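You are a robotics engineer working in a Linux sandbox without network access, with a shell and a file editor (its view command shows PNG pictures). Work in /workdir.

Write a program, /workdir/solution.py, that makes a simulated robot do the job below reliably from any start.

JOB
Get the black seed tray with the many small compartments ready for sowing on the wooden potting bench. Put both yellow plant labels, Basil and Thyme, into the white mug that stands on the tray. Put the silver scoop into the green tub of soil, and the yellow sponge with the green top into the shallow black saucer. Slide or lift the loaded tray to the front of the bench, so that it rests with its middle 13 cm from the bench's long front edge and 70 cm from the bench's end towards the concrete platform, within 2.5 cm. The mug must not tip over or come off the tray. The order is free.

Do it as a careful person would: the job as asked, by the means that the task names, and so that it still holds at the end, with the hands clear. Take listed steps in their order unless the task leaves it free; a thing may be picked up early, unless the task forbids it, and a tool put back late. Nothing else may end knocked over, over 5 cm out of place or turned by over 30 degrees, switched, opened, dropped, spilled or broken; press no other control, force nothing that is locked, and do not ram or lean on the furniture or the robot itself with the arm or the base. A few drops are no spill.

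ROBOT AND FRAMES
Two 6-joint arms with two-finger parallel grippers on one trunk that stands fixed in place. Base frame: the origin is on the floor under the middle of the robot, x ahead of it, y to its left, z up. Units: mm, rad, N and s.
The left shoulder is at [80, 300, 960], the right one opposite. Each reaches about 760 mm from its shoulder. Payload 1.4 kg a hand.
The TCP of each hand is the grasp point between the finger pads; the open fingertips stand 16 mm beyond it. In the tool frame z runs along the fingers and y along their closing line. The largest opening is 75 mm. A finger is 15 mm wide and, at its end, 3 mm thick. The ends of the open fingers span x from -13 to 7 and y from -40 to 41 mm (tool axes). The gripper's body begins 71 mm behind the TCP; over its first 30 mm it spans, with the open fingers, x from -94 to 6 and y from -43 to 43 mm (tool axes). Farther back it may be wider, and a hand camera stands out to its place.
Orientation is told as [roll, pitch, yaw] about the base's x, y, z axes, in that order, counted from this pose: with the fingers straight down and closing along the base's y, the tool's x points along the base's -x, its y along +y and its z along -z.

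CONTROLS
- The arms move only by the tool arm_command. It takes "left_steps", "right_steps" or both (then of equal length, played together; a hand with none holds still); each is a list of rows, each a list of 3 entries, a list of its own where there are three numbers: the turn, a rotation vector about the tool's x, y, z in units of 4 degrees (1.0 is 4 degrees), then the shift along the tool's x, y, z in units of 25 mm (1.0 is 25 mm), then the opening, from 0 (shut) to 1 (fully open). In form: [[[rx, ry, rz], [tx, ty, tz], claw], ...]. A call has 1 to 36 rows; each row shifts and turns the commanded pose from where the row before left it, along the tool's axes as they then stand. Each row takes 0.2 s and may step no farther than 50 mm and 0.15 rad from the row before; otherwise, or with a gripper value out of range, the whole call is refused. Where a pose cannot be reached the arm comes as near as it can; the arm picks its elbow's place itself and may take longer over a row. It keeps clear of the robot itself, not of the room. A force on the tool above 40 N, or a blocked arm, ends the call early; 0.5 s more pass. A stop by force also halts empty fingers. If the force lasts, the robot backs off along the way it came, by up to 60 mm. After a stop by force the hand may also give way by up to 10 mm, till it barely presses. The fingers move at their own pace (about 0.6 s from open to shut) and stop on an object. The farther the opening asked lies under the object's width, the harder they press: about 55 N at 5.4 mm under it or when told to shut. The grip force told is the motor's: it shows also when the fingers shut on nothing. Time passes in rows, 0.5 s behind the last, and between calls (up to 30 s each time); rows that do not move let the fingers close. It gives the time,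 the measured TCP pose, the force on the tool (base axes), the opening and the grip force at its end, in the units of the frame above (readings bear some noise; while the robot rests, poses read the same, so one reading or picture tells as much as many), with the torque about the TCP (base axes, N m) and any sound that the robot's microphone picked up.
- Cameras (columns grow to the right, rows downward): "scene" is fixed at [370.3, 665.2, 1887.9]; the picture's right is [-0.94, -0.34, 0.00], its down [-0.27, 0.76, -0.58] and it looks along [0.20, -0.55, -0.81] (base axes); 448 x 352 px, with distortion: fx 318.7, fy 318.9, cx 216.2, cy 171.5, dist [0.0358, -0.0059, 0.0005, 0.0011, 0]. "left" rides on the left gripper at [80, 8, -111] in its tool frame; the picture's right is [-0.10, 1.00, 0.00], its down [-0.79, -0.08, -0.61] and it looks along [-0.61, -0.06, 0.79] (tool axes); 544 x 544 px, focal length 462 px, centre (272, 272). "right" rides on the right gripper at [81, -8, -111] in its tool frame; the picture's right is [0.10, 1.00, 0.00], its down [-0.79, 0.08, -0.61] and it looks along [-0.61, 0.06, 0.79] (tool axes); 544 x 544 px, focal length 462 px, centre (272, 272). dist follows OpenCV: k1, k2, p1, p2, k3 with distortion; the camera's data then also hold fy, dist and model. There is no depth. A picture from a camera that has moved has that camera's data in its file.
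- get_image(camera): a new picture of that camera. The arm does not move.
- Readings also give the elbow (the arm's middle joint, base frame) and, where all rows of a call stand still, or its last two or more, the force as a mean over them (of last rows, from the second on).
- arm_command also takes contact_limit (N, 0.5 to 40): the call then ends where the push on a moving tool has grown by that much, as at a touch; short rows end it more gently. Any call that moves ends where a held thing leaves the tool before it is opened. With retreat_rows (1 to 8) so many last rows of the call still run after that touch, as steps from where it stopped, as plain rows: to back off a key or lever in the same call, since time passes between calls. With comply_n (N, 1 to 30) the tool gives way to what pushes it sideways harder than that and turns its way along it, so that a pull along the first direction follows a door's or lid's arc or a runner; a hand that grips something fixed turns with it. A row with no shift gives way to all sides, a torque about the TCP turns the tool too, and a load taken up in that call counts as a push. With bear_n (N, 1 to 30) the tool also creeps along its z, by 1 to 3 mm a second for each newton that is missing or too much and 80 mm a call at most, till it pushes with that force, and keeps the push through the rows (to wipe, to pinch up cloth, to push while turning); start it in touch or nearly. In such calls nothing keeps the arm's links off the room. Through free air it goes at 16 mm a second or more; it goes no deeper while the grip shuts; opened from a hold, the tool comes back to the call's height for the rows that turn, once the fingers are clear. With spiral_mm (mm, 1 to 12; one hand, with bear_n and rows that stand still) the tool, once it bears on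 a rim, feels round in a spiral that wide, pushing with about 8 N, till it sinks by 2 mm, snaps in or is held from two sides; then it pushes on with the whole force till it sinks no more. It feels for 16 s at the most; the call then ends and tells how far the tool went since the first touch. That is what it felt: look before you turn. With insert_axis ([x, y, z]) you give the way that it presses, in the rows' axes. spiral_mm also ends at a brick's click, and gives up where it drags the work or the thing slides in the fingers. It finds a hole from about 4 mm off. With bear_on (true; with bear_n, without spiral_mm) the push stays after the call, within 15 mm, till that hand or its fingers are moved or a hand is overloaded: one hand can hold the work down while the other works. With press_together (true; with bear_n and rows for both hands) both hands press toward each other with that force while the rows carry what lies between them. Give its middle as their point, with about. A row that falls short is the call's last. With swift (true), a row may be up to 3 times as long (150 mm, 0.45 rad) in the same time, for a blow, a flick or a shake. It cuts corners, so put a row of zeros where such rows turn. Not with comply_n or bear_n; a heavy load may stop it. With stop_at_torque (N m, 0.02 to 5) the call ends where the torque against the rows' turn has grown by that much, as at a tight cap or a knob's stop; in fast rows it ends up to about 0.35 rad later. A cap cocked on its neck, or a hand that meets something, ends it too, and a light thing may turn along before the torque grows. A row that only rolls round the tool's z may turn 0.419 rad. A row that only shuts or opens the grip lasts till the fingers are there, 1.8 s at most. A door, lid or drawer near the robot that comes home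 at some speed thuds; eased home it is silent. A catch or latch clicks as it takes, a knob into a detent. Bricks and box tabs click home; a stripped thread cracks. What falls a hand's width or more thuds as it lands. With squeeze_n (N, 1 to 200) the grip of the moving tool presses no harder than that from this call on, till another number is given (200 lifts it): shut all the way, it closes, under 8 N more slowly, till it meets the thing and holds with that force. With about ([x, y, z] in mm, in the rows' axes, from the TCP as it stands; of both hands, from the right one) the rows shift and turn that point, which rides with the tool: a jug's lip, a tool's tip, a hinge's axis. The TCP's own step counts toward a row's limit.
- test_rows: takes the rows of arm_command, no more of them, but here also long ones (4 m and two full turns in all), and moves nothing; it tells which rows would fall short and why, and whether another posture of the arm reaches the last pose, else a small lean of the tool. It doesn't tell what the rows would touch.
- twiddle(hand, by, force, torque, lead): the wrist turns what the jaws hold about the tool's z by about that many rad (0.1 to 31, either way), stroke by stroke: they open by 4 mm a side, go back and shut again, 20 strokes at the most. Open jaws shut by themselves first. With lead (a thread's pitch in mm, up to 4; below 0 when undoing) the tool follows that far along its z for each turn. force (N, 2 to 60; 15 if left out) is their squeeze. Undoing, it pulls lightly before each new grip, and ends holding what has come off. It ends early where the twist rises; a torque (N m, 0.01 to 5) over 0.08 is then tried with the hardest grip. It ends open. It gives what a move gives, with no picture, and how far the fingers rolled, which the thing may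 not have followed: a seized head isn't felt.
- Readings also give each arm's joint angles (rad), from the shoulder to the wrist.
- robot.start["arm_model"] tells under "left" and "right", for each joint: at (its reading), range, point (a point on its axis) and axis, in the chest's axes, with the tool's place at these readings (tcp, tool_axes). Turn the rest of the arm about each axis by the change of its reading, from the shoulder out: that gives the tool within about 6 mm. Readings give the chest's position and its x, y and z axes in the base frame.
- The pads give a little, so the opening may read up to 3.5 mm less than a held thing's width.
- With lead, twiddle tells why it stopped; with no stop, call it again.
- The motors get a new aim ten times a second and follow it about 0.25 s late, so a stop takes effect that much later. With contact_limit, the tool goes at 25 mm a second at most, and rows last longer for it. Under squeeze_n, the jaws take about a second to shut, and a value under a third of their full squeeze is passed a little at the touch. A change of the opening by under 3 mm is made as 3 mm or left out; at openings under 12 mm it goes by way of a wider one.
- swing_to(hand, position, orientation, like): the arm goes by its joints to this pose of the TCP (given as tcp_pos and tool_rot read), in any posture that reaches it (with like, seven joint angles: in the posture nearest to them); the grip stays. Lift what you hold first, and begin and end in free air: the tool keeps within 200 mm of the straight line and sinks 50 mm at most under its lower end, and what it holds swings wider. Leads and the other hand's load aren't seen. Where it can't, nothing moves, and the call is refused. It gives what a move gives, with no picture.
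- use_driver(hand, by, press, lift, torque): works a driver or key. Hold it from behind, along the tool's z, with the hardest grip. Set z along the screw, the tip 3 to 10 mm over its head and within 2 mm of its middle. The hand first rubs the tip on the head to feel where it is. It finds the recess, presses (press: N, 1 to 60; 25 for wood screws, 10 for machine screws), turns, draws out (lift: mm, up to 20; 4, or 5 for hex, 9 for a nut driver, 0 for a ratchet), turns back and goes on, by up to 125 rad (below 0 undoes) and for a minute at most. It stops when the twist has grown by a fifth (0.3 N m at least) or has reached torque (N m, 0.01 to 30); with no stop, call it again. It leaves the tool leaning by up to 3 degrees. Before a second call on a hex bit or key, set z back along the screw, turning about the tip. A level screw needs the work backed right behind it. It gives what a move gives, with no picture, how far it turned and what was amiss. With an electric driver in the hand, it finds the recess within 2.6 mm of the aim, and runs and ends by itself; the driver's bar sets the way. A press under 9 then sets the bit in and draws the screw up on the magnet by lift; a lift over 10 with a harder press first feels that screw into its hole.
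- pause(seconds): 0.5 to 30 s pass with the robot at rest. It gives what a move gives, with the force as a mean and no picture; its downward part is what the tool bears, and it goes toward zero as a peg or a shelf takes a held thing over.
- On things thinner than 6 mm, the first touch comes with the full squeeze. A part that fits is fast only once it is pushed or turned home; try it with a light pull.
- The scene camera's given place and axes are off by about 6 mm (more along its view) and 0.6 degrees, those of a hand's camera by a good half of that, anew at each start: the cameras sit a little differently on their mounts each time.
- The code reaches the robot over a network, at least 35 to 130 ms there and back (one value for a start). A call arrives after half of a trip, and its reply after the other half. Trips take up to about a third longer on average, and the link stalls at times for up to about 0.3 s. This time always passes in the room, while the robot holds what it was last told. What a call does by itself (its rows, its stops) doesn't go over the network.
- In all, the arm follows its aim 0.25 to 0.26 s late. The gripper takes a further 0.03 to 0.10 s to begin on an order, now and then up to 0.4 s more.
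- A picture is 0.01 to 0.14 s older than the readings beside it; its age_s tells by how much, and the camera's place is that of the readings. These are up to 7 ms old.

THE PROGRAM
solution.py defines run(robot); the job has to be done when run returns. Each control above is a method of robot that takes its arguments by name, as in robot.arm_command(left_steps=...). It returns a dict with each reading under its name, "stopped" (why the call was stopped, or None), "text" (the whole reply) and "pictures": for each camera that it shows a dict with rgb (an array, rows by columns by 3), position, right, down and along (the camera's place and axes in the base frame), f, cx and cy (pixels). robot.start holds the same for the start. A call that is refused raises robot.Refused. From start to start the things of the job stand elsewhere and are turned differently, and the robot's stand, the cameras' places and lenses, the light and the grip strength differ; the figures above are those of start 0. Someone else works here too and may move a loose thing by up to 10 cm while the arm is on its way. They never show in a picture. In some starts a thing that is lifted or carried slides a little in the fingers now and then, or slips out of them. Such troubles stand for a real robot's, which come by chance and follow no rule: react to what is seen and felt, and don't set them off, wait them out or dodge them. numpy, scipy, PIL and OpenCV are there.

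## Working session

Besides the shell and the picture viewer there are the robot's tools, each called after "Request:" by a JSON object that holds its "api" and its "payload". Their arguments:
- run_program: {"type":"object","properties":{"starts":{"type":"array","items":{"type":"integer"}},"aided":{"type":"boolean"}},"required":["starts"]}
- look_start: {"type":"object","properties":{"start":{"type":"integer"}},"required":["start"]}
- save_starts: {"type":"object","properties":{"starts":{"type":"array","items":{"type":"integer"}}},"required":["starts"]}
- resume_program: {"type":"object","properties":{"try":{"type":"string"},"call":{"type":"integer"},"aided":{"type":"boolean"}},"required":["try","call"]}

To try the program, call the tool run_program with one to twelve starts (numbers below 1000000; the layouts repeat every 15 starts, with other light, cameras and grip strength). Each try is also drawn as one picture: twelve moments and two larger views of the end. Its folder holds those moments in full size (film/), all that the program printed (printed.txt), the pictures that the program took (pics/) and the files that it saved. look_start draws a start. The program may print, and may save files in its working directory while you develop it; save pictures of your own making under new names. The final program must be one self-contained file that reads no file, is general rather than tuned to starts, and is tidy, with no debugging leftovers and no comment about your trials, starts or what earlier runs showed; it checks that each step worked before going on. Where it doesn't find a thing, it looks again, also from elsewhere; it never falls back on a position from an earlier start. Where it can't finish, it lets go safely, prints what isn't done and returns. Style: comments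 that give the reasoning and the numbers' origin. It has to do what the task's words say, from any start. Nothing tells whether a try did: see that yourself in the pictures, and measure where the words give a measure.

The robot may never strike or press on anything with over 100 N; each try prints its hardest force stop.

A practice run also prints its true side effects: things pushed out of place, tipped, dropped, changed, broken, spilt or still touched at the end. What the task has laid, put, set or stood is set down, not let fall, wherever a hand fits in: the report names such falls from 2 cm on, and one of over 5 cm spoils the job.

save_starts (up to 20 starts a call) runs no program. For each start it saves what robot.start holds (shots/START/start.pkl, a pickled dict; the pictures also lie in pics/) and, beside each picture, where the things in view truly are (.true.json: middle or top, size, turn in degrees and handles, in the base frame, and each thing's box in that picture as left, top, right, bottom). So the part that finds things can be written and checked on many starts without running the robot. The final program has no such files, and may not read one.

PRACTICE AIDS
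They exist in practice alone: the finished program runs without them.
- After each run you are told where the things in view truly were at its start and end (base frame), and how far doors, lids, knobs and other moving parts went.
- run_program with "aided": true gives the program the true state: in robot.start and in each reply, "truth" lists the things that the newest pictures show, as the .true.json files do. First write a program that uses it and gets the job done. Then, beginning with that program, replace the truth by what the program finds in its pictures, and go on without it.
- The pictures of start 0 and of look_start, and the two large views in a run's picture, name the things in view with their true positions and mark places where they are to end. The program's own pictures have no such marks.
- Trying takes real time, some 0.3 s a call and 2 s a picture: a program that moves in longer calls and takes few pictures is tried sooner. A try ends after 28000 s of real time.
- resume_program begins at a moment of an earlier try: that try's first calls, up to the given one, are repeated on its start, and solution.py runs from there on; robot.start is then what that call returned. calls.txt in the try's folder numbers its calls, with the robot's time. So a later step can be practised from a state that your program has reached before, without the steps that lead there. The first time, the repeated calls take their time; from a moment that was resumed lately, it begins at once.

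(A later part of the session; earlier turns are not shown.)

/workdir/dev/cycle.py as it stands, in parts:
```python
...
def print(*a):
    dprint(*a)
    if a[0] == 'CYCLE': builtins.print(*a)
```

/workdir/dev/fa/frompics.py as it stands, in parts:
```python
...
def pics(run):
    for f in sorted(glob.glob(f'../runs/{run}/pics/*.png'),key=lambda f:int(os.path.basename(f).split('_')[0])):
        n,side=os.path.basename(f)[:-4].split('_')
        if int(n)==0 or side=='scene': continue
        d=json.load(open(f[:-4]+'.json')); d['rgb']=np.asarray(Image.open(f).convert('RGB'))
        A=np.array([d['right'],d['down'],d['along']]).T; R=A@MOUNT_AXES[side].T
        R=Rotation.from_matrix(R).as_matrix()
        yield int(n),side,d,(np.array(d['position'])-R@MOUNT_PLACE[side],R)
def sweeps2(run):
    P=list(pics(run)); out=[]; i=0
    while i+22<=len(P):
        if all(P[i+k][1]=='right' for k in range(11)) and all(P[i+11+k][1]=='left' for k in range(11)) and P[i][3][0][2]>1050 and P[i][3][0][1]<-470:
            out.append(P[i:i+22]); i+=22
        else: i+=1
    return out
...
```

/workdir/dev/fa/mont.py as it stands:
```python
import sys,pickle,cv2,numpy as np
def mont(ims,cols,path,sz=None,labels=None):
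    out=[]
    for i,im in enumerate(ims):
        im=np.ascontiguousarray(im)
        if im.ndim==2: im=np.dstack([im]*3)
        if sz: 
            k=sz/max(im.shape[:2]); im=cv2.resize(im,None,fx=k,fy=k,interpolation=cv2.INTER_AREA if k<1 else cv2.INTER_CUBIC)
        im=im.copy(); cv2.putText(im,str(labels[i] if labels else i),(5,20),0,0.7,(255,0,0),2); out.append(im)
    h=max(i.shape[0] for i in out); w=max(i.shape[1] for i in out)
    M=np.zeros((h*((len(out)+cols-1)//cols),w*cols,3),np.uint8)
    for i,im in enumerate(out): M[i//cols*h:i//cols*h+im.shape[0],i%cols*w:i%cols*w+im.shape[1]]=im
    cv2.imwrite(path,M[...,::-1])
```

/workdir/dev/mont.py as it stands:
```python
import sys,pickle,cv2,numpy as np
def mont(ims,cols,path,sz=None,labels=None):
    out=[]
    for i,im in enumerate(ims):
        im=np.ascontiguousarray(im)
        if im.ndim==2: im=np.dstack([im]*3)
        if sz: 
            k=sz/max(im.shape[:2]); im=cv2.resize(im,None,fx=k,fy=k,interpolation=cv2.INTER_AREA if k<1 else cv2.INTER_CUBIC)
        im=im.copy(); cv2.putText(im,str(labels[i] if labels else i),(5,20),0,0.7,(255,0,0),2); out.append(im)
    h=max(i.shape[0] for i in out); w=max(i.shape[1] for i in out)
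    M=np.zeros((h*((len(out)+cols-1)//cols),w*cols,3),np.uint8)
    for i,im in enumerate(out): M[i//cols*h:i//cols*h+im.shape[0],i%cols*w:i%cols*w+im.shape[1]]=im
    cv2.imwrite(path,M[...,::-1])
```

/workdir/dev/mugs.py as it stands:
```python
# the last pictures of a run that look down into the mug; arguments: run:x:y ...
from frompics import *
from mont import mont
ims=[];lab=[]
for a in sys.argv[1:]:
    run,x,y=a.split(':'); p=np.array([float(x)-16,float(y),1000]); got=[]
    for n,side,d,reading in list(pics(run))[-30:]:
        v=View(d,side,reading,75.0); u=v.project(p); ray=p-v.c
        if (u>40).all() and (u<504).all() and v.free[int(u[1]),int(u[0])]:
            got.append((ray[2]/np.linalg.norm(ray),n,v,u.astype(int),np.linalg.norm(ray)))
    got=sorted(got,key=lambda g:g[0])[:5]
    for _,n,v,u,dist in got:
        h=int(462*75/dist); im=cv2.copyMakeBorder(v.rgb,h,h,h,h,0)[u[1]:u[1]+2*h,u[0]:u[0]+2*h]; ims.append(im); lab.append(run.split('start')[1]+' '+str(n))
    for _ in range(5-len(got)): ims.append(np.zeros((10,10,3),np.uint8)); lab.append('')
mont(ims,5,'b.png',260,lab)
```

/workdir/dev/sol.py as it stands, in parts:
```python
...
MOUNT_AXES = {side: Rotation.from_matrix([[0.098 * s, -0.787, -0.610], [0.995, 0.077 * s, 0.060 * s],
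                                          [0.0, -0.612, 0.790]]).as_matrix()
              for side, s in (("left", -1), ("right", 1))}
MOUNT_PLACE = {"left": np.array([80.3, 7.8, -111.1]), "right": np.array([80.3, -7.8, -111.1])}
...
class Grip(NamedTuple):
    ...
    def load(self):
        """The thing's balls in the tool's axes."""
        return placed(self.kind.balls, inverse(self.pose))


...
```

View /workdir/dev/b.png

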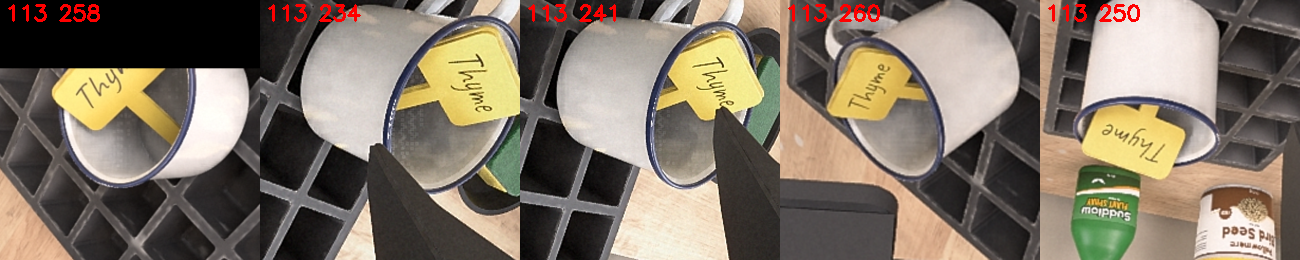

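Request:
{"api": "run_program", "payload": {"starts": [115,116,117,118,119,120]}}

```text
start 115: the program ran to its end; ended at 558 s after 268 calls; force stops 0; side effects: none; picture: runs/046_start115/film.png
truly, at the start (base frame, mm): plant label middle [509.0, -120.0, 883.0], turned -2.0 degrees; enamel mug middle [645.0, 85.0, 970.0], turned 0.0 degrees; plant label middle [520.0, -180.0, 881.0], turned 0.0 degrees; soil scoop middle [495.0, 440.0, 901.0], turned 90.0 degrees; green soil tub middle [650.0, 460.0, 926.0], turned 0.0 degrees; sponge middle [650.0, -150.0, 896.0]; black pot saucer middle [630.0, -300.0, 892.0], turned 0.0 degrees; seed tray middle [650.0, 130.0, 905.0], turned 6.0 degrees; potting bench top top [760.0, -80.0, 880.0], turned -90.0 degrees; hand brush middle [540.0, -500.0, 919.0], turned -88.0 degrees; left potting bench drawer middle [680.0, 243.0, 741.0], slid to 0.0 (shut 0.0, open 385.0); right potting bench drawer middle [680.0, -402.0, 741.0], slid to -0.0 (shut 0.0, open 385.0)
truly, at the end (base frame, mm): plant label middle [567.0, -71.0, 976.0], turned -114.0 degrees; enamel mug middle [584.0, -73.0, 970.0], turned 1.0 degrees; plant label middle [564.0, -73.0, 979.0], turned -106.0 degrees; soil scoop middle [640.0, 489.0, 951.0], turned 102.0 degrees; green soil tub middle [650.0, 460.0, 926.0], turned 0.0 degrees; sponge middle [634.0, -300.0, 900.0]; black pot saucer middle [630.0, -300.0, 892.0], turned 0.0 degrees; seed tray middle [588.0, -26.0, 905.0], turned 6.0 degrees; potting bench top top [760.0, -80.0, 880.0], turned -90.0 degrees; hand brush middle [540.0, -500.0, 919.0], turned -88.0 degrees
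truly, parts that move: left potting bench drawer slides from 0 (shut) to 385 (open) mm: 0 at the start, 0 to 0 on the way, 0 at the end; right potting bench drawer slides from 0 (shut) to 385 (open) mm: -0 at the start, -0 to -0 on the way, -0 at the end; desk fan speed dial turns from 0 (shut) to 120 (open) degrees: 0 at the start, 0 to 0 on the way, 0 at the end; desk fan vanes turns from 0 (shut) to 180 (open) degrees: 0 at the start, 0 to 0 on the way, 0 at the end; small spray bottle trigger turns from 0 (shut) to 20 (open) degrees: -0 at the start, -0 to -0 on the way, -0 at the end
The job is done.

start 116: the program ran to its end; ended at 867 s after 390 calls; force stops 0; side effects: none; picture: runs/046_start116/film.png
truly, at the start (base frame, mm): plant label middle [510.0, -170.0, 884.0], turned 0.0 degrees; enamel mug middle [595.0, 43.0, 970.0], turned 0.0 degrees; plant label middle [519.0, -202.0, 881.0], turned 6.0 degrees; soil scoop middle [490.0, 443.0, 901.0], turned 86.0 degrees; green soil tub middle [678.0, 423.0, 926.0], turned -179.0 degrees; sponge middle [693.0, -132.0, 896.0]; black pot saucer middle [630.0, -350.0, 892.0], turned 0.0 degrees; seed tray middle [600.0, 88.0, 905.0], turned 6.0 degrees; potting bench top top [760.0, -130.0, 880.0], turned -90.0 degrees; hand brush middle [540.0, -550.0, 919.0], turned -88.0 degrees; left potting bench drawer middle [680.0, 193.0, 741.0], slid to 0.0 (shut 0.0, open 385.0); right potting bench drawer middle [680.0, -452.0, 741.0], slid to -0.0 (shut 0.0, open 385.0)
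truly, at the end (base frame, mm): plant label middle [564.0, -120.0, 976.0], turned -152.0 degrees; enamel mug middle [580.0, -124.0, 970.0], turned 0.0 degrees; plant label middle [555.0, -113.0, 982.0], turned -16.0 degrees; soil scoop middle [670.0, 462.0, 953.0], turned 104.0 degrees; green soil tub middle [678.0, 423.0, 926.0], turned -179.0 degrees; sponge middle [638.0, -349.0, 900.0]; black pot saucer middle [630.0, -350.0, 892.0], turned 0.0 degrees; seed tray middle [586.0, -78.0, 905.0], turned 6.0 degrees; potting bench top top [760.0, -130.0, 880.0], turned -90.0 degrees; hand brush middle [540.0, -550.0, 919.0], turned -88.0 degrees
truly, parts that move: left potting bench drawer slides from 0 (shut) to 385 (open) mm: 0 at the start, 0 to 0 on the way, 0 at the end; right potting bench drawer slides from 0 (shut) to 385 (open) mm: -0 at the start, -0 to -0 on the way, -0 at the end; desk fan vanes turns from 0 (shut) to 180 (open) degrees: 0 at the start, 0 to 0 on the way, 0 at the end; desk fan speed dial turns from 0 (shut) to 120 (open) degrees: 0 at the start, 0 to 0 on the way, 0 at the end; small spray bottle trigger turns from 0 (shut) to 20 (open) degrees: -0 at the start, -0 to -0 on the way, -0 at the end
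Looking again, as the right arm was stopped: stopped in row 9 (right hand): the held thing left the tool; the commanded pose is now the measured one.
Looking again, as the left arm was stopped: stopped in row 5 (left hand): the held thing left the tool; the commanded pose is now the measured one.
The job is done.

start 117: the program ran to its end; ended at 550 s after 262 calls; force stops 0; side effects: none; picture: runs/046_start117/film.png
truly, at the start (base frame, mm): plant label middle [510.0, -170.0, 883.0], turned 0.0 degrees; enamel mug middle [645.0, 35.0, 970.0], turned 0.0 degrees; plant label middle [552.0, -164.0, 881.0], turned 145.0 degrees; soil scoop middle [496.0, 390.0, 901.0], turned 90.0 degrees; green soil tub middle [658.0, 458.0, 926.0], turned 79.0 degrees; sponge middle [676.0, -192.0, 896.0]; black pot saucer middle [630.0, -350.0, 892.0], turned 0.0 degrees; seed tray middle [650.0, 80.0, 905.0], turned 6.0 degrees; potting bench top top [760.0, -130.0, 880.0], turned -90.0 degrees; hand brush middle [540.0, -550.0, 919.0], turned -88.0 degrees; left potting bench drawer middle [680.0, 193.0, 741.0], slid to 0.0 (shut 0.0, open 385.0); right potting bench drawer middle [680.0, -452.0, 741.0], slid to -0.0 (shut 0.0, open 385.0)
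truly, at the end (base frame, mm): plant label middle [573.0, -122.0, 976.0], turned -126.0 degrees; enamel mug middle [590.0, -126.0, 970.0], turned 2.0 degrees; soil scoop middle [645.0, 487.0, 951.0], turned 100.0 degrees; green soil tub middle [658.0, 458.0, 926.0], turned 80.0 degrees; sponge middle [635.0, -352.0, 900.0]; black pot saucer middle [630.0, -350.0, 892.0], turned 0.0 degrees; seed tray middle [593.0, -81.0, 905.0], turned 8.0 degrees; potting bench top top [760.0, -130.0, 880.0], turned -90.0 degrees; hand brush middle [540.0, -550.0, 919.0], turned -88.0 degrees
truly, parts that move: left potting bench drawer slides from 0 (shut) to 385 (open) mm: 0 at the start, 0 to 0 on the way, 0 at the end; right potting bench drawer slides from 0 (shut) to 385 (open) mm: -0 at the start, -0 to -0 on the way, -0 at the end; desk fan speed dial turns from 0 (shut) to 120 (open) degrees: 0 at the start, 0 to 0 on the way, 0 at the end; desk fan vanes turns from 0 (shut) to 180 (open) degrees: 0 at the start, 0 to 0 on the way, 0 at the end; small spray bottle trigger turns from 0 (shut) to 20 (open) degrees: -0 at the start, -0 to -0 on the way, -0 at the end
Looking again, as the tray did not arrive.
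The job is done.

start 118: the program ran to its end; ended at 523 s after 244 calls; force stops 0; side effects: none; picture: runs/046_start118/film.png
truly, at the start (base frame, mm): plant label middle [510.0, -120.0, 883.0], turned 0.0 degrees; enamel mug middle [576.0, 90.0, 970.0], turned 0.0 degrees; plant label middle [494.0, -144.0, 881.0], turned -110.0 degrees; soil scoop middle [491.0, 409.0, 901.0], turned -88.0 degrees; green soil tub middle [664.0, 456.0, 926.0], turned -75.0 degrees; sponge middle [641.0, -93.0, 896.0]; black pot saucer middle [630.0, -300.0, 892.0], turned 0.0 degrees; seed tray middle [581.0, 135.0, 905.0], turned 6.0 degrees; potting bench top top [760.0, -80.0, 880.0], turned -90.0 degrees; hand brush middle [540.0, -500.0, 919.0], turned -88.0 degrees; left potting bench drawer middle [680.0, 243.0, 741.0], slid to 0.0 (shut 0.0, open 385.0); right potting bench drawer middle [680.0, -402.0, 741.0], slid to -0.0 (shut 0.0, open 385.0)
truly, at the end (base frame, mm): plant label middle [561.0, -71.0, 976.0], turned -109.0 degrees; enamel mug middle [579.0, -73.0, 970.0], turned 0.0 degrees; plant label middle [559.0, -78.0, 981.0], turned -75.0 degrees; soil scoop middle [655.0, 422.0, 952.0], turned -101.0 degrees; green soil tub middle [664.0, 456.0, 926.0], turned -75.0 degrees; sponge middle [636.0, -301.0, 900.0]; black pot saucer middle [630.0, -300.0, 892.0], turned 0.0 degrees; seed tray middle [585.0, -27.0, 905.0], turned 6.0 degrees; potting bench top top [760.0, -80.0, 880.0], turned -90.0 degrees; hand brush middle [540.0, -500.0, 919.0], turned -88.0 degrees
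truly, parts that move: left potting bench drawer slides from 0 (shut) to 385 (open) mm: 0 at the start, 0 to 0 on the way, 0 at the end; right potting bench drawer slides from 0 (shut) to 385 (open) mm: -0 at the start, -0 to -0 on the way, -0 at the end; desk fan speed dial turns from 0 (shut) to 120 (open) degrees: 0 at the start, 0 to 0 on the way, 0 at the end; desk fan vanes turns from 0 (shut) to 180 (open) degrees: 0 at the start, 0 to 0 on the way, 0 at the end; small spray bottle trigger turns from 0 (shut) to 20 (open) degrees: -0 at the start, -0 to -0 on the way, -0 at the end
The job is done.

start 119: the program ran to its end; ended at 584 s after 266 calls; force stops 0; side effects: none; picture: runs/046_start119/film.png
truly, at the start (base frame, mm): plant label middle [510.0, -220.0, 882.0], turned -1.0 degrees; enamel mug middle [582.0, -12.0, 970.0], turned 0.0 degrees; plant label middle [531.0, -256.0, 881.0], turned 151.0 degrees; soil scoop middle [499.0, 340.0, 901.0], turned 90.0 degrees; green soil tub middle [663.0, 351.0, 926.0], turned 167.0 degrees; sponge middle [665.0, -195.0, 896.0]; black pot saucer middle [669.0, -416.0, 892.0], turned 176.0 degrees; seed tray middle [587.0, 33.0, 905.0], turned 6.0 degrees; potting bench top top [760.0, -180.0, 880.0], turned -90.0 degrees; left potting bench drawer middle [680.0, 143.0, 741.0], slid to 0.0 (shut 0.0, open 385.0); hand brush middle [540.0, -600.0, 919.0], turned -88.0 degrees; right potting bench drawer middle [680.0, -502.0, 741.0], slid to -0.0 (shut 0.0, open 385.0)
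truly, at the end (base frame, mm): plant label middle [567.0, -170.0, 976.0], turned -113.0 degrees; enamel mug middle [585.0, -172.0, 970.0], turned 0.0 degrees; plant label middle [568.0, -180.0, 982.0], turned -63.0 degrees; soil scoop middle [655.0, 381.0, 952.0], turned 102.0 degrees; green soil tub middle [663.0, 351.0, 926.0], turned 167.0 degrees; sponge middle [670.0, -416.0, 900.0]; black pot saucer middle [670.0, -416.0, 892.0], turned 176.0 degrees; seed tray middle [590.0, -127.0, 905.0], turned 6.0 degrees; potting bench top top [760.0, -180.0, 880.0], turned -90.0 degrees; hand brush middle [540.0, -600.0, 919.0], turned -88.0 degrees
truly, parts that move: left potting bench drawer slides from 0 (shut) to 385 (open) mm: 0 at the start, 0 to 0 on the way, 0 at the end; right potting bench drawer slides from 0 (shut) to 385 (open) mm: -0 at the start, -0 to -0 on the way, -0 at the end; small spray bottle trigger turns from 0 (shut) to 20 (open) degrees: -0 at the start, -0 to -0 on the way, -0 at the end; desk fan speed dial turns from 0 (shut) to 120 (open) degrees: 0 at the start, 0 to 0 on the way, 0 at the end; desk fan vanes turns from 0 (shut) to 180 (open) degrees: 0 at the start, 0 to 0 on the way, 0 at the end
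The job is done.

start 120: the program ran to its end; ended at 514 s after 245 calls; force stops 0; side effects: none; picture: runs/046_start120/film.png
truly, at the start (base frame, mm): plant label middle [510.0, -170.0, 883.0], turned 0.0 degrees; enamel mug middle [601.0, 26.0, 970.0], turned 0.0 degrees; plant label middle [495.0, -239.0, 881.0], turned 7.0 degrees; soil scoop middle [495.0, 390.0, 901.0], turned 90.0 degrees; green soil tub middle [683.0, 428.0, 926.0], turned -93.0 degrees; sponge middle [623.0, -177.0, 896.0]; black pot saucer middle [658.0, -400.0, 892.0], turned -89.0 degrees; seed tray middle [606.0, 71.0, 905.0], turned 6.0 degrees; potting bench top top [760.0, -130.0, 880.0], turned -90.0 degrees; hand brush middle [540.0, -550.0, 919.0], turned -88.0 degrees; left potting bench drawer middle [680.0, 193.0, 741.0], slid to 0.0 (shut 0.0, open 385.0); right potting bench drawer middle [680.0, -452.0, 741.0], slid to -0.0 (shut 0.0, open 385.0)
truly, at the end (base frame, mm): enamel mug middle [585.0, -120.0, 970.0], turned 2.0 degrees; plant label middle [567.0, -118.0, 977.0], turned -117.0 degrees; soil scoop middle [677.0, 459.0, 952.0], turned 104.0 degrees; green soil tub middle [683.0, 428.0, 926.0], turned -93.0 degrees; sponge middle [660.0, -401.0, 900.0]; black pot saucer middle [658.0, -400.0, 892.0], turned -89.0 degrees; seed tray middle [590.0, -77.0, 905.0], turned 7.0 degrees; potting bench top top [760.0, -130.0, 880.0], turned -90.0 degrees; hand brush middle [540.0, -550.0, 919.0], turned -88.0 degrees
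truly, parts that move: left potting bench drawer slides from 0 (shut) to 385 (open) mm: 0 at the start, 0 to 0 on the way, 0 at the end; right potting bench drawer slides from 0 (shut) to 385 (open) mm: -0 at the start, -0 to -0 on the way, -0 at the end; desk fan speed dial turns from 0 (shut) to 120 (open) degrees: 0 at the start, 0 to 0 on the way, 0 at the end; desk fan vanes turns from 0 (shut) to 180 (open) degrees: 0 at the start, 0 to 0 on the way, 0 at the end; small spray bottle trigger turns from 0 (shut) to 20 (open) degrees: -0 at the start, -0 to -0 on the way, -0 at the end
The job is done.
```

```bash
cd /workdir/dev; python3 mugs.py 046_start117:590:-126 046_start120:585:-120
```

```text
(no output)
```

View /workdir/dev/b.png

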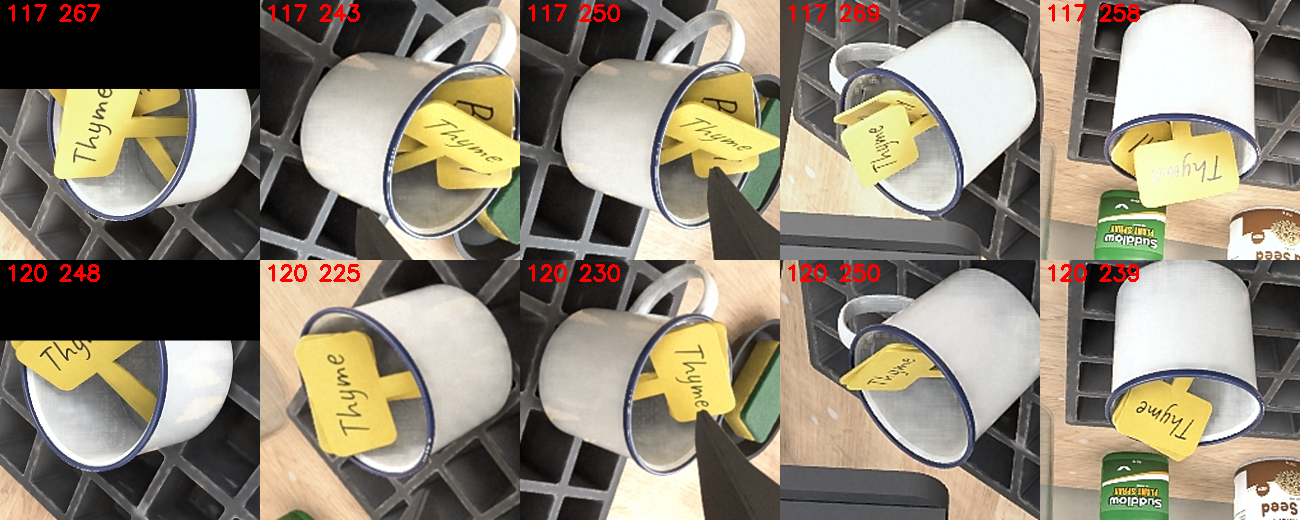

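Request:
{"api": "run_program", "payload": {"starts": [121,122,123,124,125,126]}}

```text
start 121: the program ran to its end; ended at 537 s after 246 calls; force stops 0; side effects: none; picture: runs/047_start121/film.png
truly, at the start (base frame, mm): plant label middle [560.0, -170.0, 881.0], turned 0.0 degrees; enamel mug middle [627.0, 48.0, 970.0], turned 0.0 degrees; plant label middle [546.0, -234.0, 882.0], turned -19.0 degrees; soil scoop middle [529.0, 387.0, 901.0], turned 89.0 degrees; green soil tub middle [700.0, 410.0, 926.0], turned 0.0 degrees; sponge middle [666.0, -98.0, 896.0]; black pot saucer middle [713.0, -425.0, 892.0], turned -82.0 degrees; seed tray middle [632.0, 93.0, 905.0], turned 6.0 degrees; potting bench top top [810.0, -130.0, 880.0], turned -90.0 degrees; hand brush middle [590.0, -550.0, 919.0], turned -88.0 degrees; left potting bench drawer middle [730.0, 193.0, 741.0], slid to 0.0 (shut 0.0, open 385.0); right potting bench drawer middle [730.0, -452.0, 741.0], slid to -0.0 (shut 0.0, open 385.0)
truly, at the end (base frame, mm): plant label middle [613.0, -126.0, 977.0], turned -92.0 degrees; enamel mug middle [633.0, -126.0, 970.0], turned 0.0 degrees; soil scoop middle [679.0, 436.0, 952.0], turned 117.0 degrees; green soil tub middle [700.0, 410.0, 926.0], turned 0.0 degrees; sponge middle [711.0, -424.0, 900.0]; black pot saucer middle [713.0, -425.0, 892.0], turned -82.0 degrees; seed tray middle [637.0, -79.0, 905.0], turned 6.0 degrees; potting bench top top [810.0, -130.0, 880.0], turned -90.0 degrees; hand brush middle [590.0, -550.0, 919.0], turned -88.0 degrees
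truly, parts that move: left potting bench drawer slides from 0 (shut) to 385 (open) mm: 0 at the start, 0 to 0 on the way, 0 at the end; right potting bench drawer slides from 0 (shut) to 385 (open) mm: -0 at the start, -0 to -0 on the way, -0 at the end; small spray bottle trigger turns from 0 (shut) to 20 (open) degrees: -0 at the start, -0 to -0 on the way, -0 at the end; desk fan speed dial turns from 0 (shut) to 120 (open) degrees: 0 at the start, 0 to 0 on the way, 0 at the end; desk fan vanes turns from 0 (shut) to 180 (open) degrees: 0 at the start, 0 to 0 on the way, 0 at the end
The job is done.

start 122: the program ran to its end; ended at 1039 s after 458 calls; force stops 0; side effects: none; picture: runs/047_start122/film.png
truly, at the start (base frame, mm): plant label middle [509.0, -170.0, 883.0], turned -2.0 degrees; enamel mug middle [645.0, 35.0, 970.0], turned 0.0 degrees; plant label middle [520.0, -230.0, 881.0], turned 0.0 degrees; soil scoop middle [487.0, 408.0, 901.0], turned 93.0 degrees; green soil tub middle [680.0, 420.0, 926.0], turned -177.0 degrees; sponge middle [672.0, -164.0, 896.0]; black pot saucer middle [630.0, -350.0, 892.0], turned 0.0 degrees; seed tray middle [650.0, 80.0, 905.0], turned 6.0 degrees; potting bench top top [760.0, -130.0, 880.0], turned -90.0 degrees; hand brush middle [540.0, -550.0, 919.0], turned -88.0 degrees; right potting bench drawer middle [680.0, -452.0, 741.0], slid to -0.0 (shut 0.0, open 385.0); left potting bench drawer middle [680.0, 193.0, 741.0], slid to 0.0 (shut 0.0, open 385.0)
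truly, at the end (base frame, mm): plant label middle [567.0, -127.0, 976.0], turned -101.0 degrees; enamel mug middle [586.0, -126.0, 970.0], turned 0.0 degrees; plant label middle [565.0, -122.0, 980.0], turned -120.0 degrees; soil scoop middle [685.0, 457.0, 953.0], turned 92.0 degrees; green soil tub middle [680.0, 420.0, 926.0], turned -177.0 degrees; sponge middle [637.0, -351.0, 900.0]; black pot saucer middle [630.0, -350.0, 892.0], turned 0.0 degrees; seed tray middle [591.0, -79.0, 905.0], turned 7.0 degrees; potting bench top top [760.0, -130.0, 880.0], turned -90.0 degrees; hand brush middle [540.0, -550.0, 919.0], turned -88.0 degrees
truly, parts that move: right potting bench drawer slides from 0 (shut) to 385 (open) mm: -0 at the start, -0 to -0 on the way, -0 at the end; left potting bench drawer slides from 0 (shut) to 385 (open) mm: 0 at the start, 0 to 0 on the way, 0 at the end; desk fan vanes turns from 0 (shut) to 180 (open) degrees: 0 at the start, 0 to 0 on the way, 0 at the end; desk fan speed dial turns from 0 (shut) to 120 (open) degrees: 0 at the start, 0 to 0 on the way, 0 at the end; small spray bottle trigger turns from 0 (shut) to 20 (open) degrees: -0 at the start, -0 to -0 on the way, -0 at the end
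Looking again, as the left arm was stopped: stopped in row 7 (left hand): the held thing left the tool; the commanded pose is now the measured one.
Looking again, as the left arm was stopped: stopped in row 4 (left hand): the held thing left the tool; the commanded pose is now the measured one.
Looking again, as the left arm was stopped: stopped in row 8 (left hand): the held thing left the tool; the commanded pose is now the measured one.
The job is done.

start 123: the program ran to its end; ended at 746 s after 335 calls; force stops 0; side effects: none; picture: runs/047_start123/film.png
truly, at the start (base frame, mm): plant label middle [510.0, -170.0, 882.0], turned 0.0 degrees; enamel mug middle [581.0, 59.0, 970.0], turned 0.0 degrees; plant label middle [491.0, -259.0, 881.0], turned -7.0 degrees; soil scoop middle [481.0, 447.0, 901.0], turned 88.0 degrees; green soil tub middle [667.0, 399.0, 926.0], turned -88.0 degrees; sponge middle [602.0, -130.0, 896.0]; black pot saucer middle [630.0, -350.0, 892.0], turned 0.0 degrees; seed tray middle [586.0, 104.0, 905.0], turned 6.0 degrees; potting bench top top [760.0, -130.0, 880.0], turned -90.0 degrees; hand brush middle [540.0, -550.0, 919.0], turned -88.0 degrees; left potting bench drawer middle [680.0, 193.0, 741.0], slid to 0.0 (shut 0.0, open 385.0); right potting bench drawer middle [680.0, -452.0, 741.0], slid to -0.0 (shut 0.0, open 385.0)
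truly, at the end (base frame, mm): plant label middle [568.0, -118.0, 977.0], turned -116.0 degrees; enamel mug middle [583.0, -124.0, 970.0], turned 1.0 degrees; plant label middle [563.0, -126.0, 977.0], turned -107.0 degrees; soil scoop middle [670.0, 437.0, 952.0], turned 91.0 degrees; green soil tub middle [667.0, 399.0, 926.0], turned -88.0 degrees; sponge middle [623.0, -356.0, 900.0]; black pot saucer middle [630.0, -350.0, 892.0], turned 0.0 degrees; seed tray middle [588.0, -78.0, 905.0], turned 7.0 degrees; potting bench top top [760.0, -130.0, 880.0], turned -90.0 degrees; hand brush middle [540.0, -550.0, 919.0], turned -88.0 degrees
truly, parts that move: left potting bench drawer slides from 0 (shut) to 385 (open) mm: 0 at the start, 0 to 0 on the way, 0 at the end; right potting bench drawer slides from 0 (shut) to 385 (open) mm: -0 at the start, -0 to -0 on the way, -0 at the end; desk fan speed dial turns from 0 (shut) to 120 (open) degrees: 0 at the start, 0 to 0 on the way, 0 at the end; desk fan vanes turns from 0 (shut) to 180 (open) degrees: 0 at the start, 0 to 0 on the way, 0 at the end; small spray bottle trigger turns from 0 (shut) to 20 (open) degrees: -0 at the start, -0 to -0 on the way, -0 at the end
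Looking again, as the scoop does not show in the tub.
The job is done.

start 124: the program ran to its end; ended at 574 s after 264 calls; force stops 0; side effects: none; picture: runs/047_start124/film.png
truly, at the start (base frame, mm): plant label middle [510.0, -170.0, 881.0], turned 1.0 degrees; enamel mug middle [597.0, 30.0, 970.0], turned 0.0 degrees; plant label middle [494.0, -221.0, 883.0], turned -76.0 degrees; soil scoop middle [487.0, 435.0, 901.0], turned 83.0 degrees; green soil tub middle [650.0, 410.0, 926.0], turned 0.0 degrees; sponge middle [646.0, -126.0, 896.0]; black pot saucer middle [630.0, -350.0, 892.0], turned 0.0 degrees; seed tray middle [602.0, 75.0, 905.0], turned 6.0 degrees; potting bench top top [760.0, -130.0, 880.0], turned -90.0 degrees; hand brush middle [540.0, -550.0, 919.0], turned -88.0 degrees; right potting bench drawer middle [680.0, -452.0, 741.0], slid to -0.0 (shut 0.0, open 385.0); left potting bench drawer middle [680.0, 193.0, 741.0], slid to 0.0 (shut 0.0, open 385.0)
truly, at the end (base frame, mm): plant label middle [557.0, -120.0, 980.0], turned -85.0 degrees; enamel mug middle [578.0, -123.0, 970.0], turned 0.0 degrees; plant label middle [561.0, -126.0, 976.0], turned -62.0 degrees; soil scoop middle [642.0, 436.0, 950.0], turned 100.0 degrees; green soil tub middle [650.0, 410.0, 926.0], turned 0.0 degrees; sponge middle [634.0, -353.0, 900.0]; black pot saucer middle [630.0, -350.0, 892.0], turned 0.0 degrees; seed tray middle [583.0, -78.0, 905.0], turned 5.0 degrees; hand brush middle [540.0, -550.0, 919.0], turned -88.0 degrees
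truly, parts that move: right potting bench drawer slides from 0 (shut) to 385 (open) mm: -0 at the start, -0 to -0 on the way, -0 at the end; left potting bench drawer slides from 0 (shut) to 385 (open) mm: 0 at the start, 0 to 0 on the way, 0 at the end; desk fan vanes turns from 0 (shut) to 180 (open) degrees: 0 at the start, 0 to 0 on the way, 0 at the end; desk fan speed dial turns from 0 (shut) to 120 (open) degrees: 0 at the start, 0 to 0 on the way, 0 at the end; small spray bottle trigger turns from 0 (shut) to 20 (open) degrees: -0 at the start, -0 to -0 on the way, -0 at the end
The job is done.

start 125: the program ran to its end; ended at 774 s after 337 calls; force stops 0; side effects: none; picture: runs/047_start125/film.png
truly, at the start (base frame, mm): plant label middle [510.0, -170.0, 883.0], turned 0.0 degrees; enamel mug middle [584.0, 56.0, 970.0], turned 0.0 degrees; plant label middle [503.0, -194.0, 881.0], turned 8.0 degrees; soil scoop middle [495.0, 390.0, 901.0], turned 90.0 degrees; green soil tub middle [657.0, 426.0, 926.0], turned 92.0 degrees; sponge middle [607.0, -197.0, 896.0]; black pot saucer middle [630.0, -350.0, 892.0], turned 0.0 degrees; seed tray middle [589.0, 101.0, 905.0], turned 6.0 degrees; potting bench top top [760.0, -130.0, 880.0], turned -90.0 degrees; left potting bench drawer middle [680.0, 193.0, 741.0], slid to 0.0 (shut 0.0, open 385.0); right potting bench drawer middle [680.0, -452.0, 741.0], slid to -0.0 (shut 0.0, open 385.0)
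truly, at the end (base frame, mm): enamel mug middle [583.0, -126.0, 970.0], turned 0.0 degrees; plant label middle [563.0, -125.0, 977.0], turned -72.0 degrees; soil scoop middle [646.0, 456.0, 952.0], turned 104.0 degrees; green soil tub middle [657.0, 426.0, 926.0], turned 92.0 degrees; sponge middle [630.0, -350.0, 900.0]; black pot saucer middle [631.0, -350.0, 892.0], turned 0.0 degrees; seed tray middle [588.0, -80.0, 905.0], turned 6.0 degrees; potting bench top top [760.0, -130.0, 880.0], turned -90.0 degrees; hand brush middle [540.0, -550.0, 919.0], turned -88.0 degrees
truly, parts that move: left potting bench drawer slides from 0 (shut) to 385 (open) mm: 0 at the start, 0 to 0 on the way, 0 at the end; right potting bench drawer slides from 0 (shut) to 385 (open) mm: -0 at the start, -0 to -0 on the way, -0 at the end; desk fan speed dial turns from 0 (shut) to 120 (open) degrees: 0 at the start, 0 to 0 on the way, 0 at the end; desk fan vanes turns from 0 (shut) to 180 (open) degrees: 0 at the start, 0 to 0 on the way, 0 at the end; small spray bottle trigger turns from 0 (shut) to 20 (open) degrees: -0 at the start, -0 to -0 on the way, -0 at the end
Looking again, as the scoop was not found.
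The job is done.

start 126: the program ran to its end; ended at 580 s after 272 calls; force stops 0; side effects: none; picture: runs/047_start126/film.png
truly, at the start (base frame, mm): plant label middle [510.0, -270.0, 883.0], turned 0.0 degrees; enamel mug middle [580.0, -66.0, 970.0], turned 0.0 degrees; plant label middle [476.0, -294.0, 881.0], turned -2.0 degrees; soil scoop middle [495.0, 290.0, 901.0], turned 90.0 degrees; green soil tub middle [676.0, 412.0, 926.0], turned -1.0 degrees; sponge middle [693.0, -233.0, 896.0]; black pot saucer middle [630.0, -450.0, 892.0], turned 0.0 degrees; seed tray middle [585.0, -21.0, 905.0], turned 6.0 degrees; potting bench top top [760.0, -230.0, 880.0], turned -90.0 degrees; hand brush middle [540.0, -650.0, 919.0], turned -88.0 degrees; left potting bench drawer middle [680.0, 93.0, 741.0], slid to 0.0 (shut 0.0, open 385.0); right potting bench drawer middle [680.0, -552.0, 741.0], slid to -0.0 (shut 0.0, open 385.0)
truly, at the end (base frame, mm): plant label middle [586.0, -221.0, 980.0], turned 105.0 degrees; enamel mug middle [581.0, -223.0, 970.0], turned 1.0 degrees; plant label middle [562.0, -222.0, 976.0], turned -95.0 degrees; soil scoop middle [659.0, 440.0, 952.0], turned 121.0 degrees; green soil tub middle [676.0, 412.0, 926.0], turned -1.0 degrees; sponge middle [632.0, -450.0, 900.0]; black pot saucer middle [630.0, -450.0, 892.0], turned 0.0 degrees; seed tray middle [585.0, -177.0, 905.0], turned 7.0 degrees; potting bench top top [760.0, -230.0, 880.0], turned -90.0 degrees; hand brush middle [540.0, -650.0, 919.0], turned -88.0 degrees
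truly, parts that move: left potting bench drawer slides from 0 (shut) to 385 (open) mm: 0 at the start, 0 to 0 on the way, 0 at the end; right potting bench drawer slides from 0 (shut) to 385 (open) mm: -0 at the start, -0 to -0 on the way, -0 at the end; small spray bottle trigger turns from 0 (shut) to 20 (open) degrees: -0 at the start, -0 to -0 on the way, -0 at the end
The job is done.
```

```bash
cd /workdir/dev; python3 mugs.py 047_start121:633:-126 047_start125:583:-126; grep -n "stopped\|left the tool" ../runs/047_start122/calls.txt | cut -c1-220; head -3 ../runs/047_start122/calls.txt | cut -c1-250; cat v1.py
```

```text
1 2.8 s arm_command
2 5.2 s arm_command
3 8.0 s arm_command
import sys,glob,os,numpy as np
from PIL import Image
from mont import mont
run=sys.argv[1]; ns=[int(a) for a in sys.argv[4:]]
fs=[glob.glob(f'../runs/{run}/pics/{n:03d}_*.png')[0] for n in ns]
mont([np.asarray(Image.open(f).convert('RGB')) for f in fs],int(sys.argv[2]),'a.png',int(sys.argv[3]),[os.path.basename(f)[:-4] for f in fs])
```

View /workdir/dev/b.png

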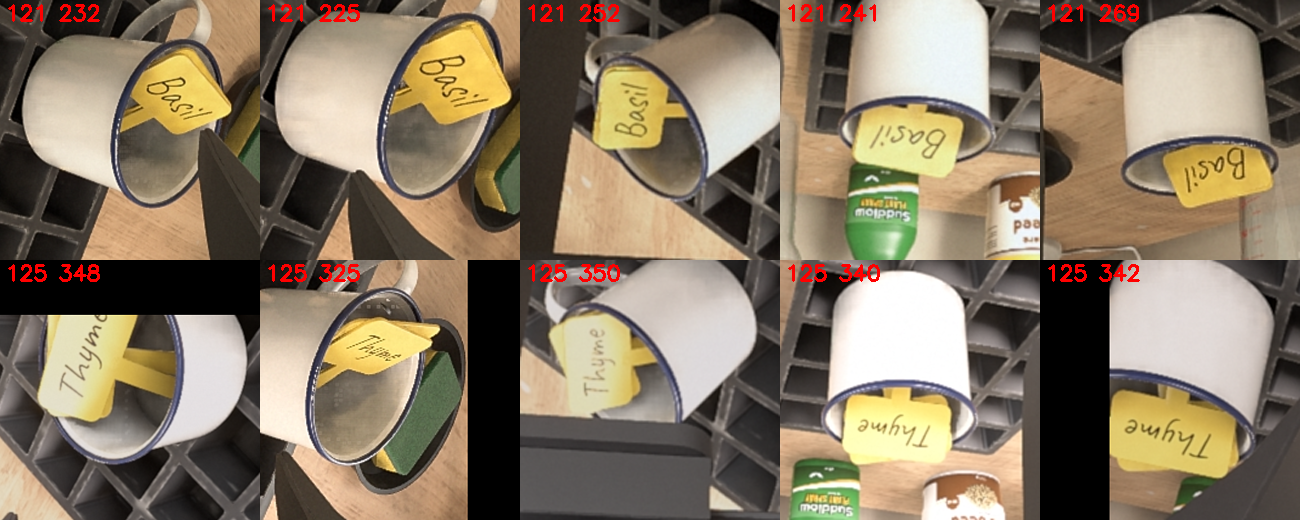

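```bash
cd /workdir/dev; cat > ls_pics.py <<'E'
from frompics import *
run=sys.argv[1]; ins={x[0] for P in sweeps2(run) for x in P}; last=None
for n,side,d,r in pics(run):
    if n in ins:
        if last!='s': print('  -- sweep from',n)
        last='s'
    else: print(n,side[0],r[0].round().astype(int).tolist(),end='; '); last=None
E
python3 ls_pics.py 047_start122; echo; python3 ls_pics.py 047_start123; echo; python3 ls_pics.py 047_start125
```

```text
  -- sweep from 8
69 r [630, -193, 944]; 79 r [673, -163, 897]; 84 r [674, -164, 945]; 88 r [630, -346, 936]; 89 r [630, -346, 936]; 104 r [598, -346, 953]; 112 r [474, -136, 957]; 118 r [493, -137, 896]; 122 r [494, -136, 942]; 126 r [628, 52, 1122]; 127 l [459, 200, 1232]; 140 l [459, 199, 1232]; 144 r [494, -196, 959]; 152 r [506, -197, 896]; 157 r [504, -197, 942]; 160 r [614, 42, 1141]; 161 l [460, 201, 1232]; 171 l [461, 201, 1232]; 181 l [456, 455, 963]; 187 l [482, 482, 913];   -- sweep from 201
256 l [496, 488, 966]; 262 l [520, 522, 915];   -- sweep from 276
330 l [513, 499, 968]; 336 l [540, 531, 914];   -- sweep from 348
401 l [509, 506, 967]; 408 l [538, 533, 911]; 414 r [557, 152, 1100]; 427 r [557, 152, 1099]; 433 l [617, 184, 981]; 440 l [655, 184, 930]; 451 l [414, -54, 1095]; 453 l [475, 48, 1081]; 456 l [516, -3, 1081];   -- sweep from 460

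  -- sweep from 8
69 r [563, -141, 985]; 81 r [435, -240, 1103]; 83 r [503, -193, 1110]; 87 r [495, -215, 1096]; 89 r [560, -167, 959]; 99 r [584, -192, 909]; 104 r [583, -193, 960]; 108 r [619, -356, 968]; 109 r [619, -356, 968]; 121 r [588, -365, 967]; 129 r [481, -132, 958]; 135 r [497, -133, 897]; 140 r [495, -134, 943]; 143 r [559, 74, 1129]; 144 l [404, 224, 1220]; 156 l [403, 224, 1222]; 159 r [470, -218, 961]; 166 r [478, -222, 896]; 170 r [474, -221, 940]; 174 r [536, 70, 1148]; 175 l [451, 174, 1199]; 187 l [451, 174, 1199]; 197 l [448, 492, 953]; 204 l [481, 522, 911]; 212 r [545, 150, 1144]; 225 r [545, 150, 1144];   -- sweep from 232
284 l [503, 200, 983]; 291 l [539, 206, 932]; 296 l [460, 194, 1096]; 300 l [474, 178, 1096]; 303 l [530, 137, 1107]; 305 l [504, 194, 975]; 322 l [410, -54, 1087]; 324 l [471, 49, 1076]; 327 l [515, -4, 1068];   -- sweep from 332

  -- sweep from 8
69 r [591, -230, 966]; 77 r [603, -194, 907]; 82 r [603, -194, 958]; 86 r [629, -345, 960]; 87 r [629, -346, 960]; 98 r [603, -335, 975]; 107 r [509, -147, 959]; 117 r [509, -124, 903]; 128 r [331, -215, 1094]; 131 r [427, -164, 1110]; 134 r [416, -190, 1105]; 139 r [483, -140, 961]; 149 r [481, -121, 902]; 154 r [477, -125, 941]; 158 r [560, 59, 1142]; 159 l [459, 174, 1190]; 169 l [459, 174, 1191]; 174 r [448, -164, 962]; 179 r [458, -162, 897]; 183 r [454, -164, 939]; 187 r [541, 67, 1156]; 188 l [459, 175, 1190]; 200 l [459, 175, 1190];   -- sweep from 207
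262 l [462, 387, 950]; 268 l [284, 384, 1090]; 270 l [338, 353, 1089]; 272 l [362, 342, 1095]; 278 l [469, 431, 950]; 284 l [491, 464, 902]; 291 r [524, 110, 1184]; 302 r [524, 111, 1184]; 309 l [506, 204, 971]; 315 l [543, 206, 924]; 325 l [471, 41, 1077]; 328 l [470, 50, 1075]; 331 l [521, 0, 1068];   -- sweep from 336
```

```bash
cd /workdir/dev; sed -n '184,196p;256,268p;326,340p' ../runs/047_start122/calls.txt | tr '\n' ';'; python3 - <<'E'
import glob,numpy as np
from PIL import Image
from mont import mont
L=[('122',187),('122',262),('122',336),('122',408),('123',212),('123',225)]
mont([np.asarray(Image.open(glob.glob(f'../runs/047_start{r}/pics/{n:03d}_*.png')[0]).convert('RGB')) for r,n in L],3,'a.png',420,[f'{r} {n}' for r,n in L])
E
```

```text
184 373.8 s arm_command;185 373.8 s get_image;186 382.0 s arm_command;187 383.0 s arm_command;188 383.1 s get_image;189 386.2 s arm_command;190 386.3 s get_image;191 391.5 s arm_command;192 394.1 s arm_command;193 394.2 s get_image;194 397.2 s arm_command;195 397.3 s get_image;196 400.6 s arm_command;256 557.3 s arm_command;257 557.5 s get_image;258 560.7 s arm_command;259 560.8 s get_image;260 566.0 s arm_command;261 568.9 s arm_command;262 569.0 s get_image;263 572.0 s arm_command;264 572.0 s get_image;265 575.3 s arm_command;266 575.4 s get_image;267 578.4 s arm_command;268 578.4 s get_image;326 732.7 s get_image;327 737.9 s arm_command;328 740.2 s arm_command;329 740.2 s get_image;330 743.5 s arm_command;331 743.6 s get_image;332 746.9 s arm_command;333 747.0 s get_image;334 749.9 s arm_command;335 750.0 s get_image;336 752.7 s arm_command;337 752.8 s get_image;338 757.1 s arm_command;339 757.2 s get_image;340 760.0 s arm_command;
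```

View /workdir/dev/a.png

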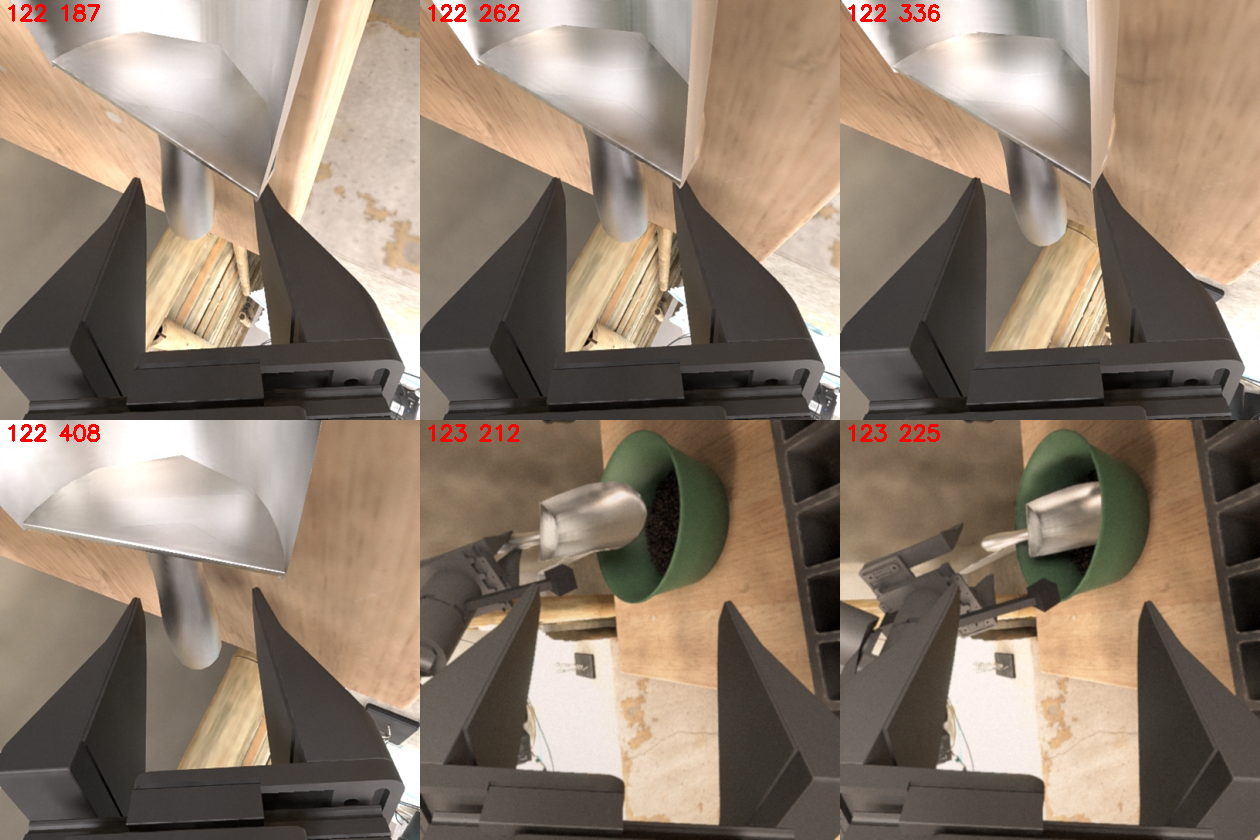

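```bash
cd /workdir/dev; cat > sc_stats.py <<'E'
from sol import *
import glob,os,json
def poses(run):
    for f in sorted(glob.glob(f'../runs/{run}/pics/*.json'),key=lambda f:int(os.path.basename(f).split('_')[0])):
        b=os.path.basename(f)
        if 'true' in b or 'scene' in b: continue
        n,side=b[:-5].split('_')
        if int(n)==0: continue
        d=json.load(open(f)); A=np.array([d['right'],d['down'],d['along']]).T; R=Rotation.from_matrix(A@MOUNT_AXES[side].T).as_matrix()
        yield int(n),side,np.array(d['position'])-R@MOUNT_PLACE[side],R
rows=[]
for run in sorted(os.listdir('../runs')):
    if int(run[:3])<14: continue
    P=list(poses(run))
    for k,(n,side,p,R) in enumerate(P[:-1]):
        if side=='left' and p[2]<930 and p[1]>255 and p[0]<600:
            m,s2,p2,_=P[k+1]
            out='held' if s2=='right' and p2[1]>-100 else 'SLIP' if s2=='right' else 'again'
            rows.append((run,out,round(np.degrees(np.arcsin(R[2,1]))),round(np.degrees(np.arcsin(R[2,0]))),m-n))
import collections
print([r for r in rows if r[1]!='held'])
for lo,hi in((0,15),(15,25),(25,35),(35,60)):
    print(lo,hi,collections.Counter(r[1] for r in rows if lo<=abs(r[2])<hi))
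E
python3 sc_stats.py
```

```text
[('019_start45', 'SLIP', -40, -9, 16), ('019_start46', 'SLIP', -41, -6, 16), ('019_start47', 'SLIP', -31, -26, 16), ('019_start53', 'SLIP', -42, -16, 17), ('019_start54', 'SLIP', -27, -8, 15), ('019_start55', 'SLIP', -42, -24, 17), ('022_start64', 'SLIP', -34, -25, 14), ('024_start74', 'again', -45, -13, 8), ('026_start82', 'again', -41, -22, 9), ('026_start83', 'again', -41, -23, 10), ('026_start83', 'again', -41, -23, 10), ('026_start83', 'again', -41, -23, 9), ('026_start83', 'again', -41, -24, 7), ('028_start73', 'SLIP', 30, -26, 24), ('028_start73', 'again', 30, -26, 8), ('028_start81', 'SLIP', -35, -9, 23), ('028_start83', 'SLIP', -41, -23, 24), ('030_start91', 'SLIP', -41, -6, 13), ('030_start91', 'SLIP', -41, -6, 14), ('039_start108', 'SLIP', -39, -24, 15), ('040_start102', 'again', -42, -25, 9), ('043_start18', 'again', 1, -31, 4), ('046_start116', 'SLIP', -32, -28, 13), ('047_start122', 'SLIP', -31, -26, 14), ('047_start122', 'SLIP', -31, -26, 14), ('047_start122', 'SLIP', -31, -26, 12)]
0 15 Counter({'again': 1})
15 25 Counter()
25 35 Counter({'held': 33, 'SLIP': 8, 'again': 1})
35 60 Counter({'held': 66, 'SLIP': 9, 'again': 7})
```

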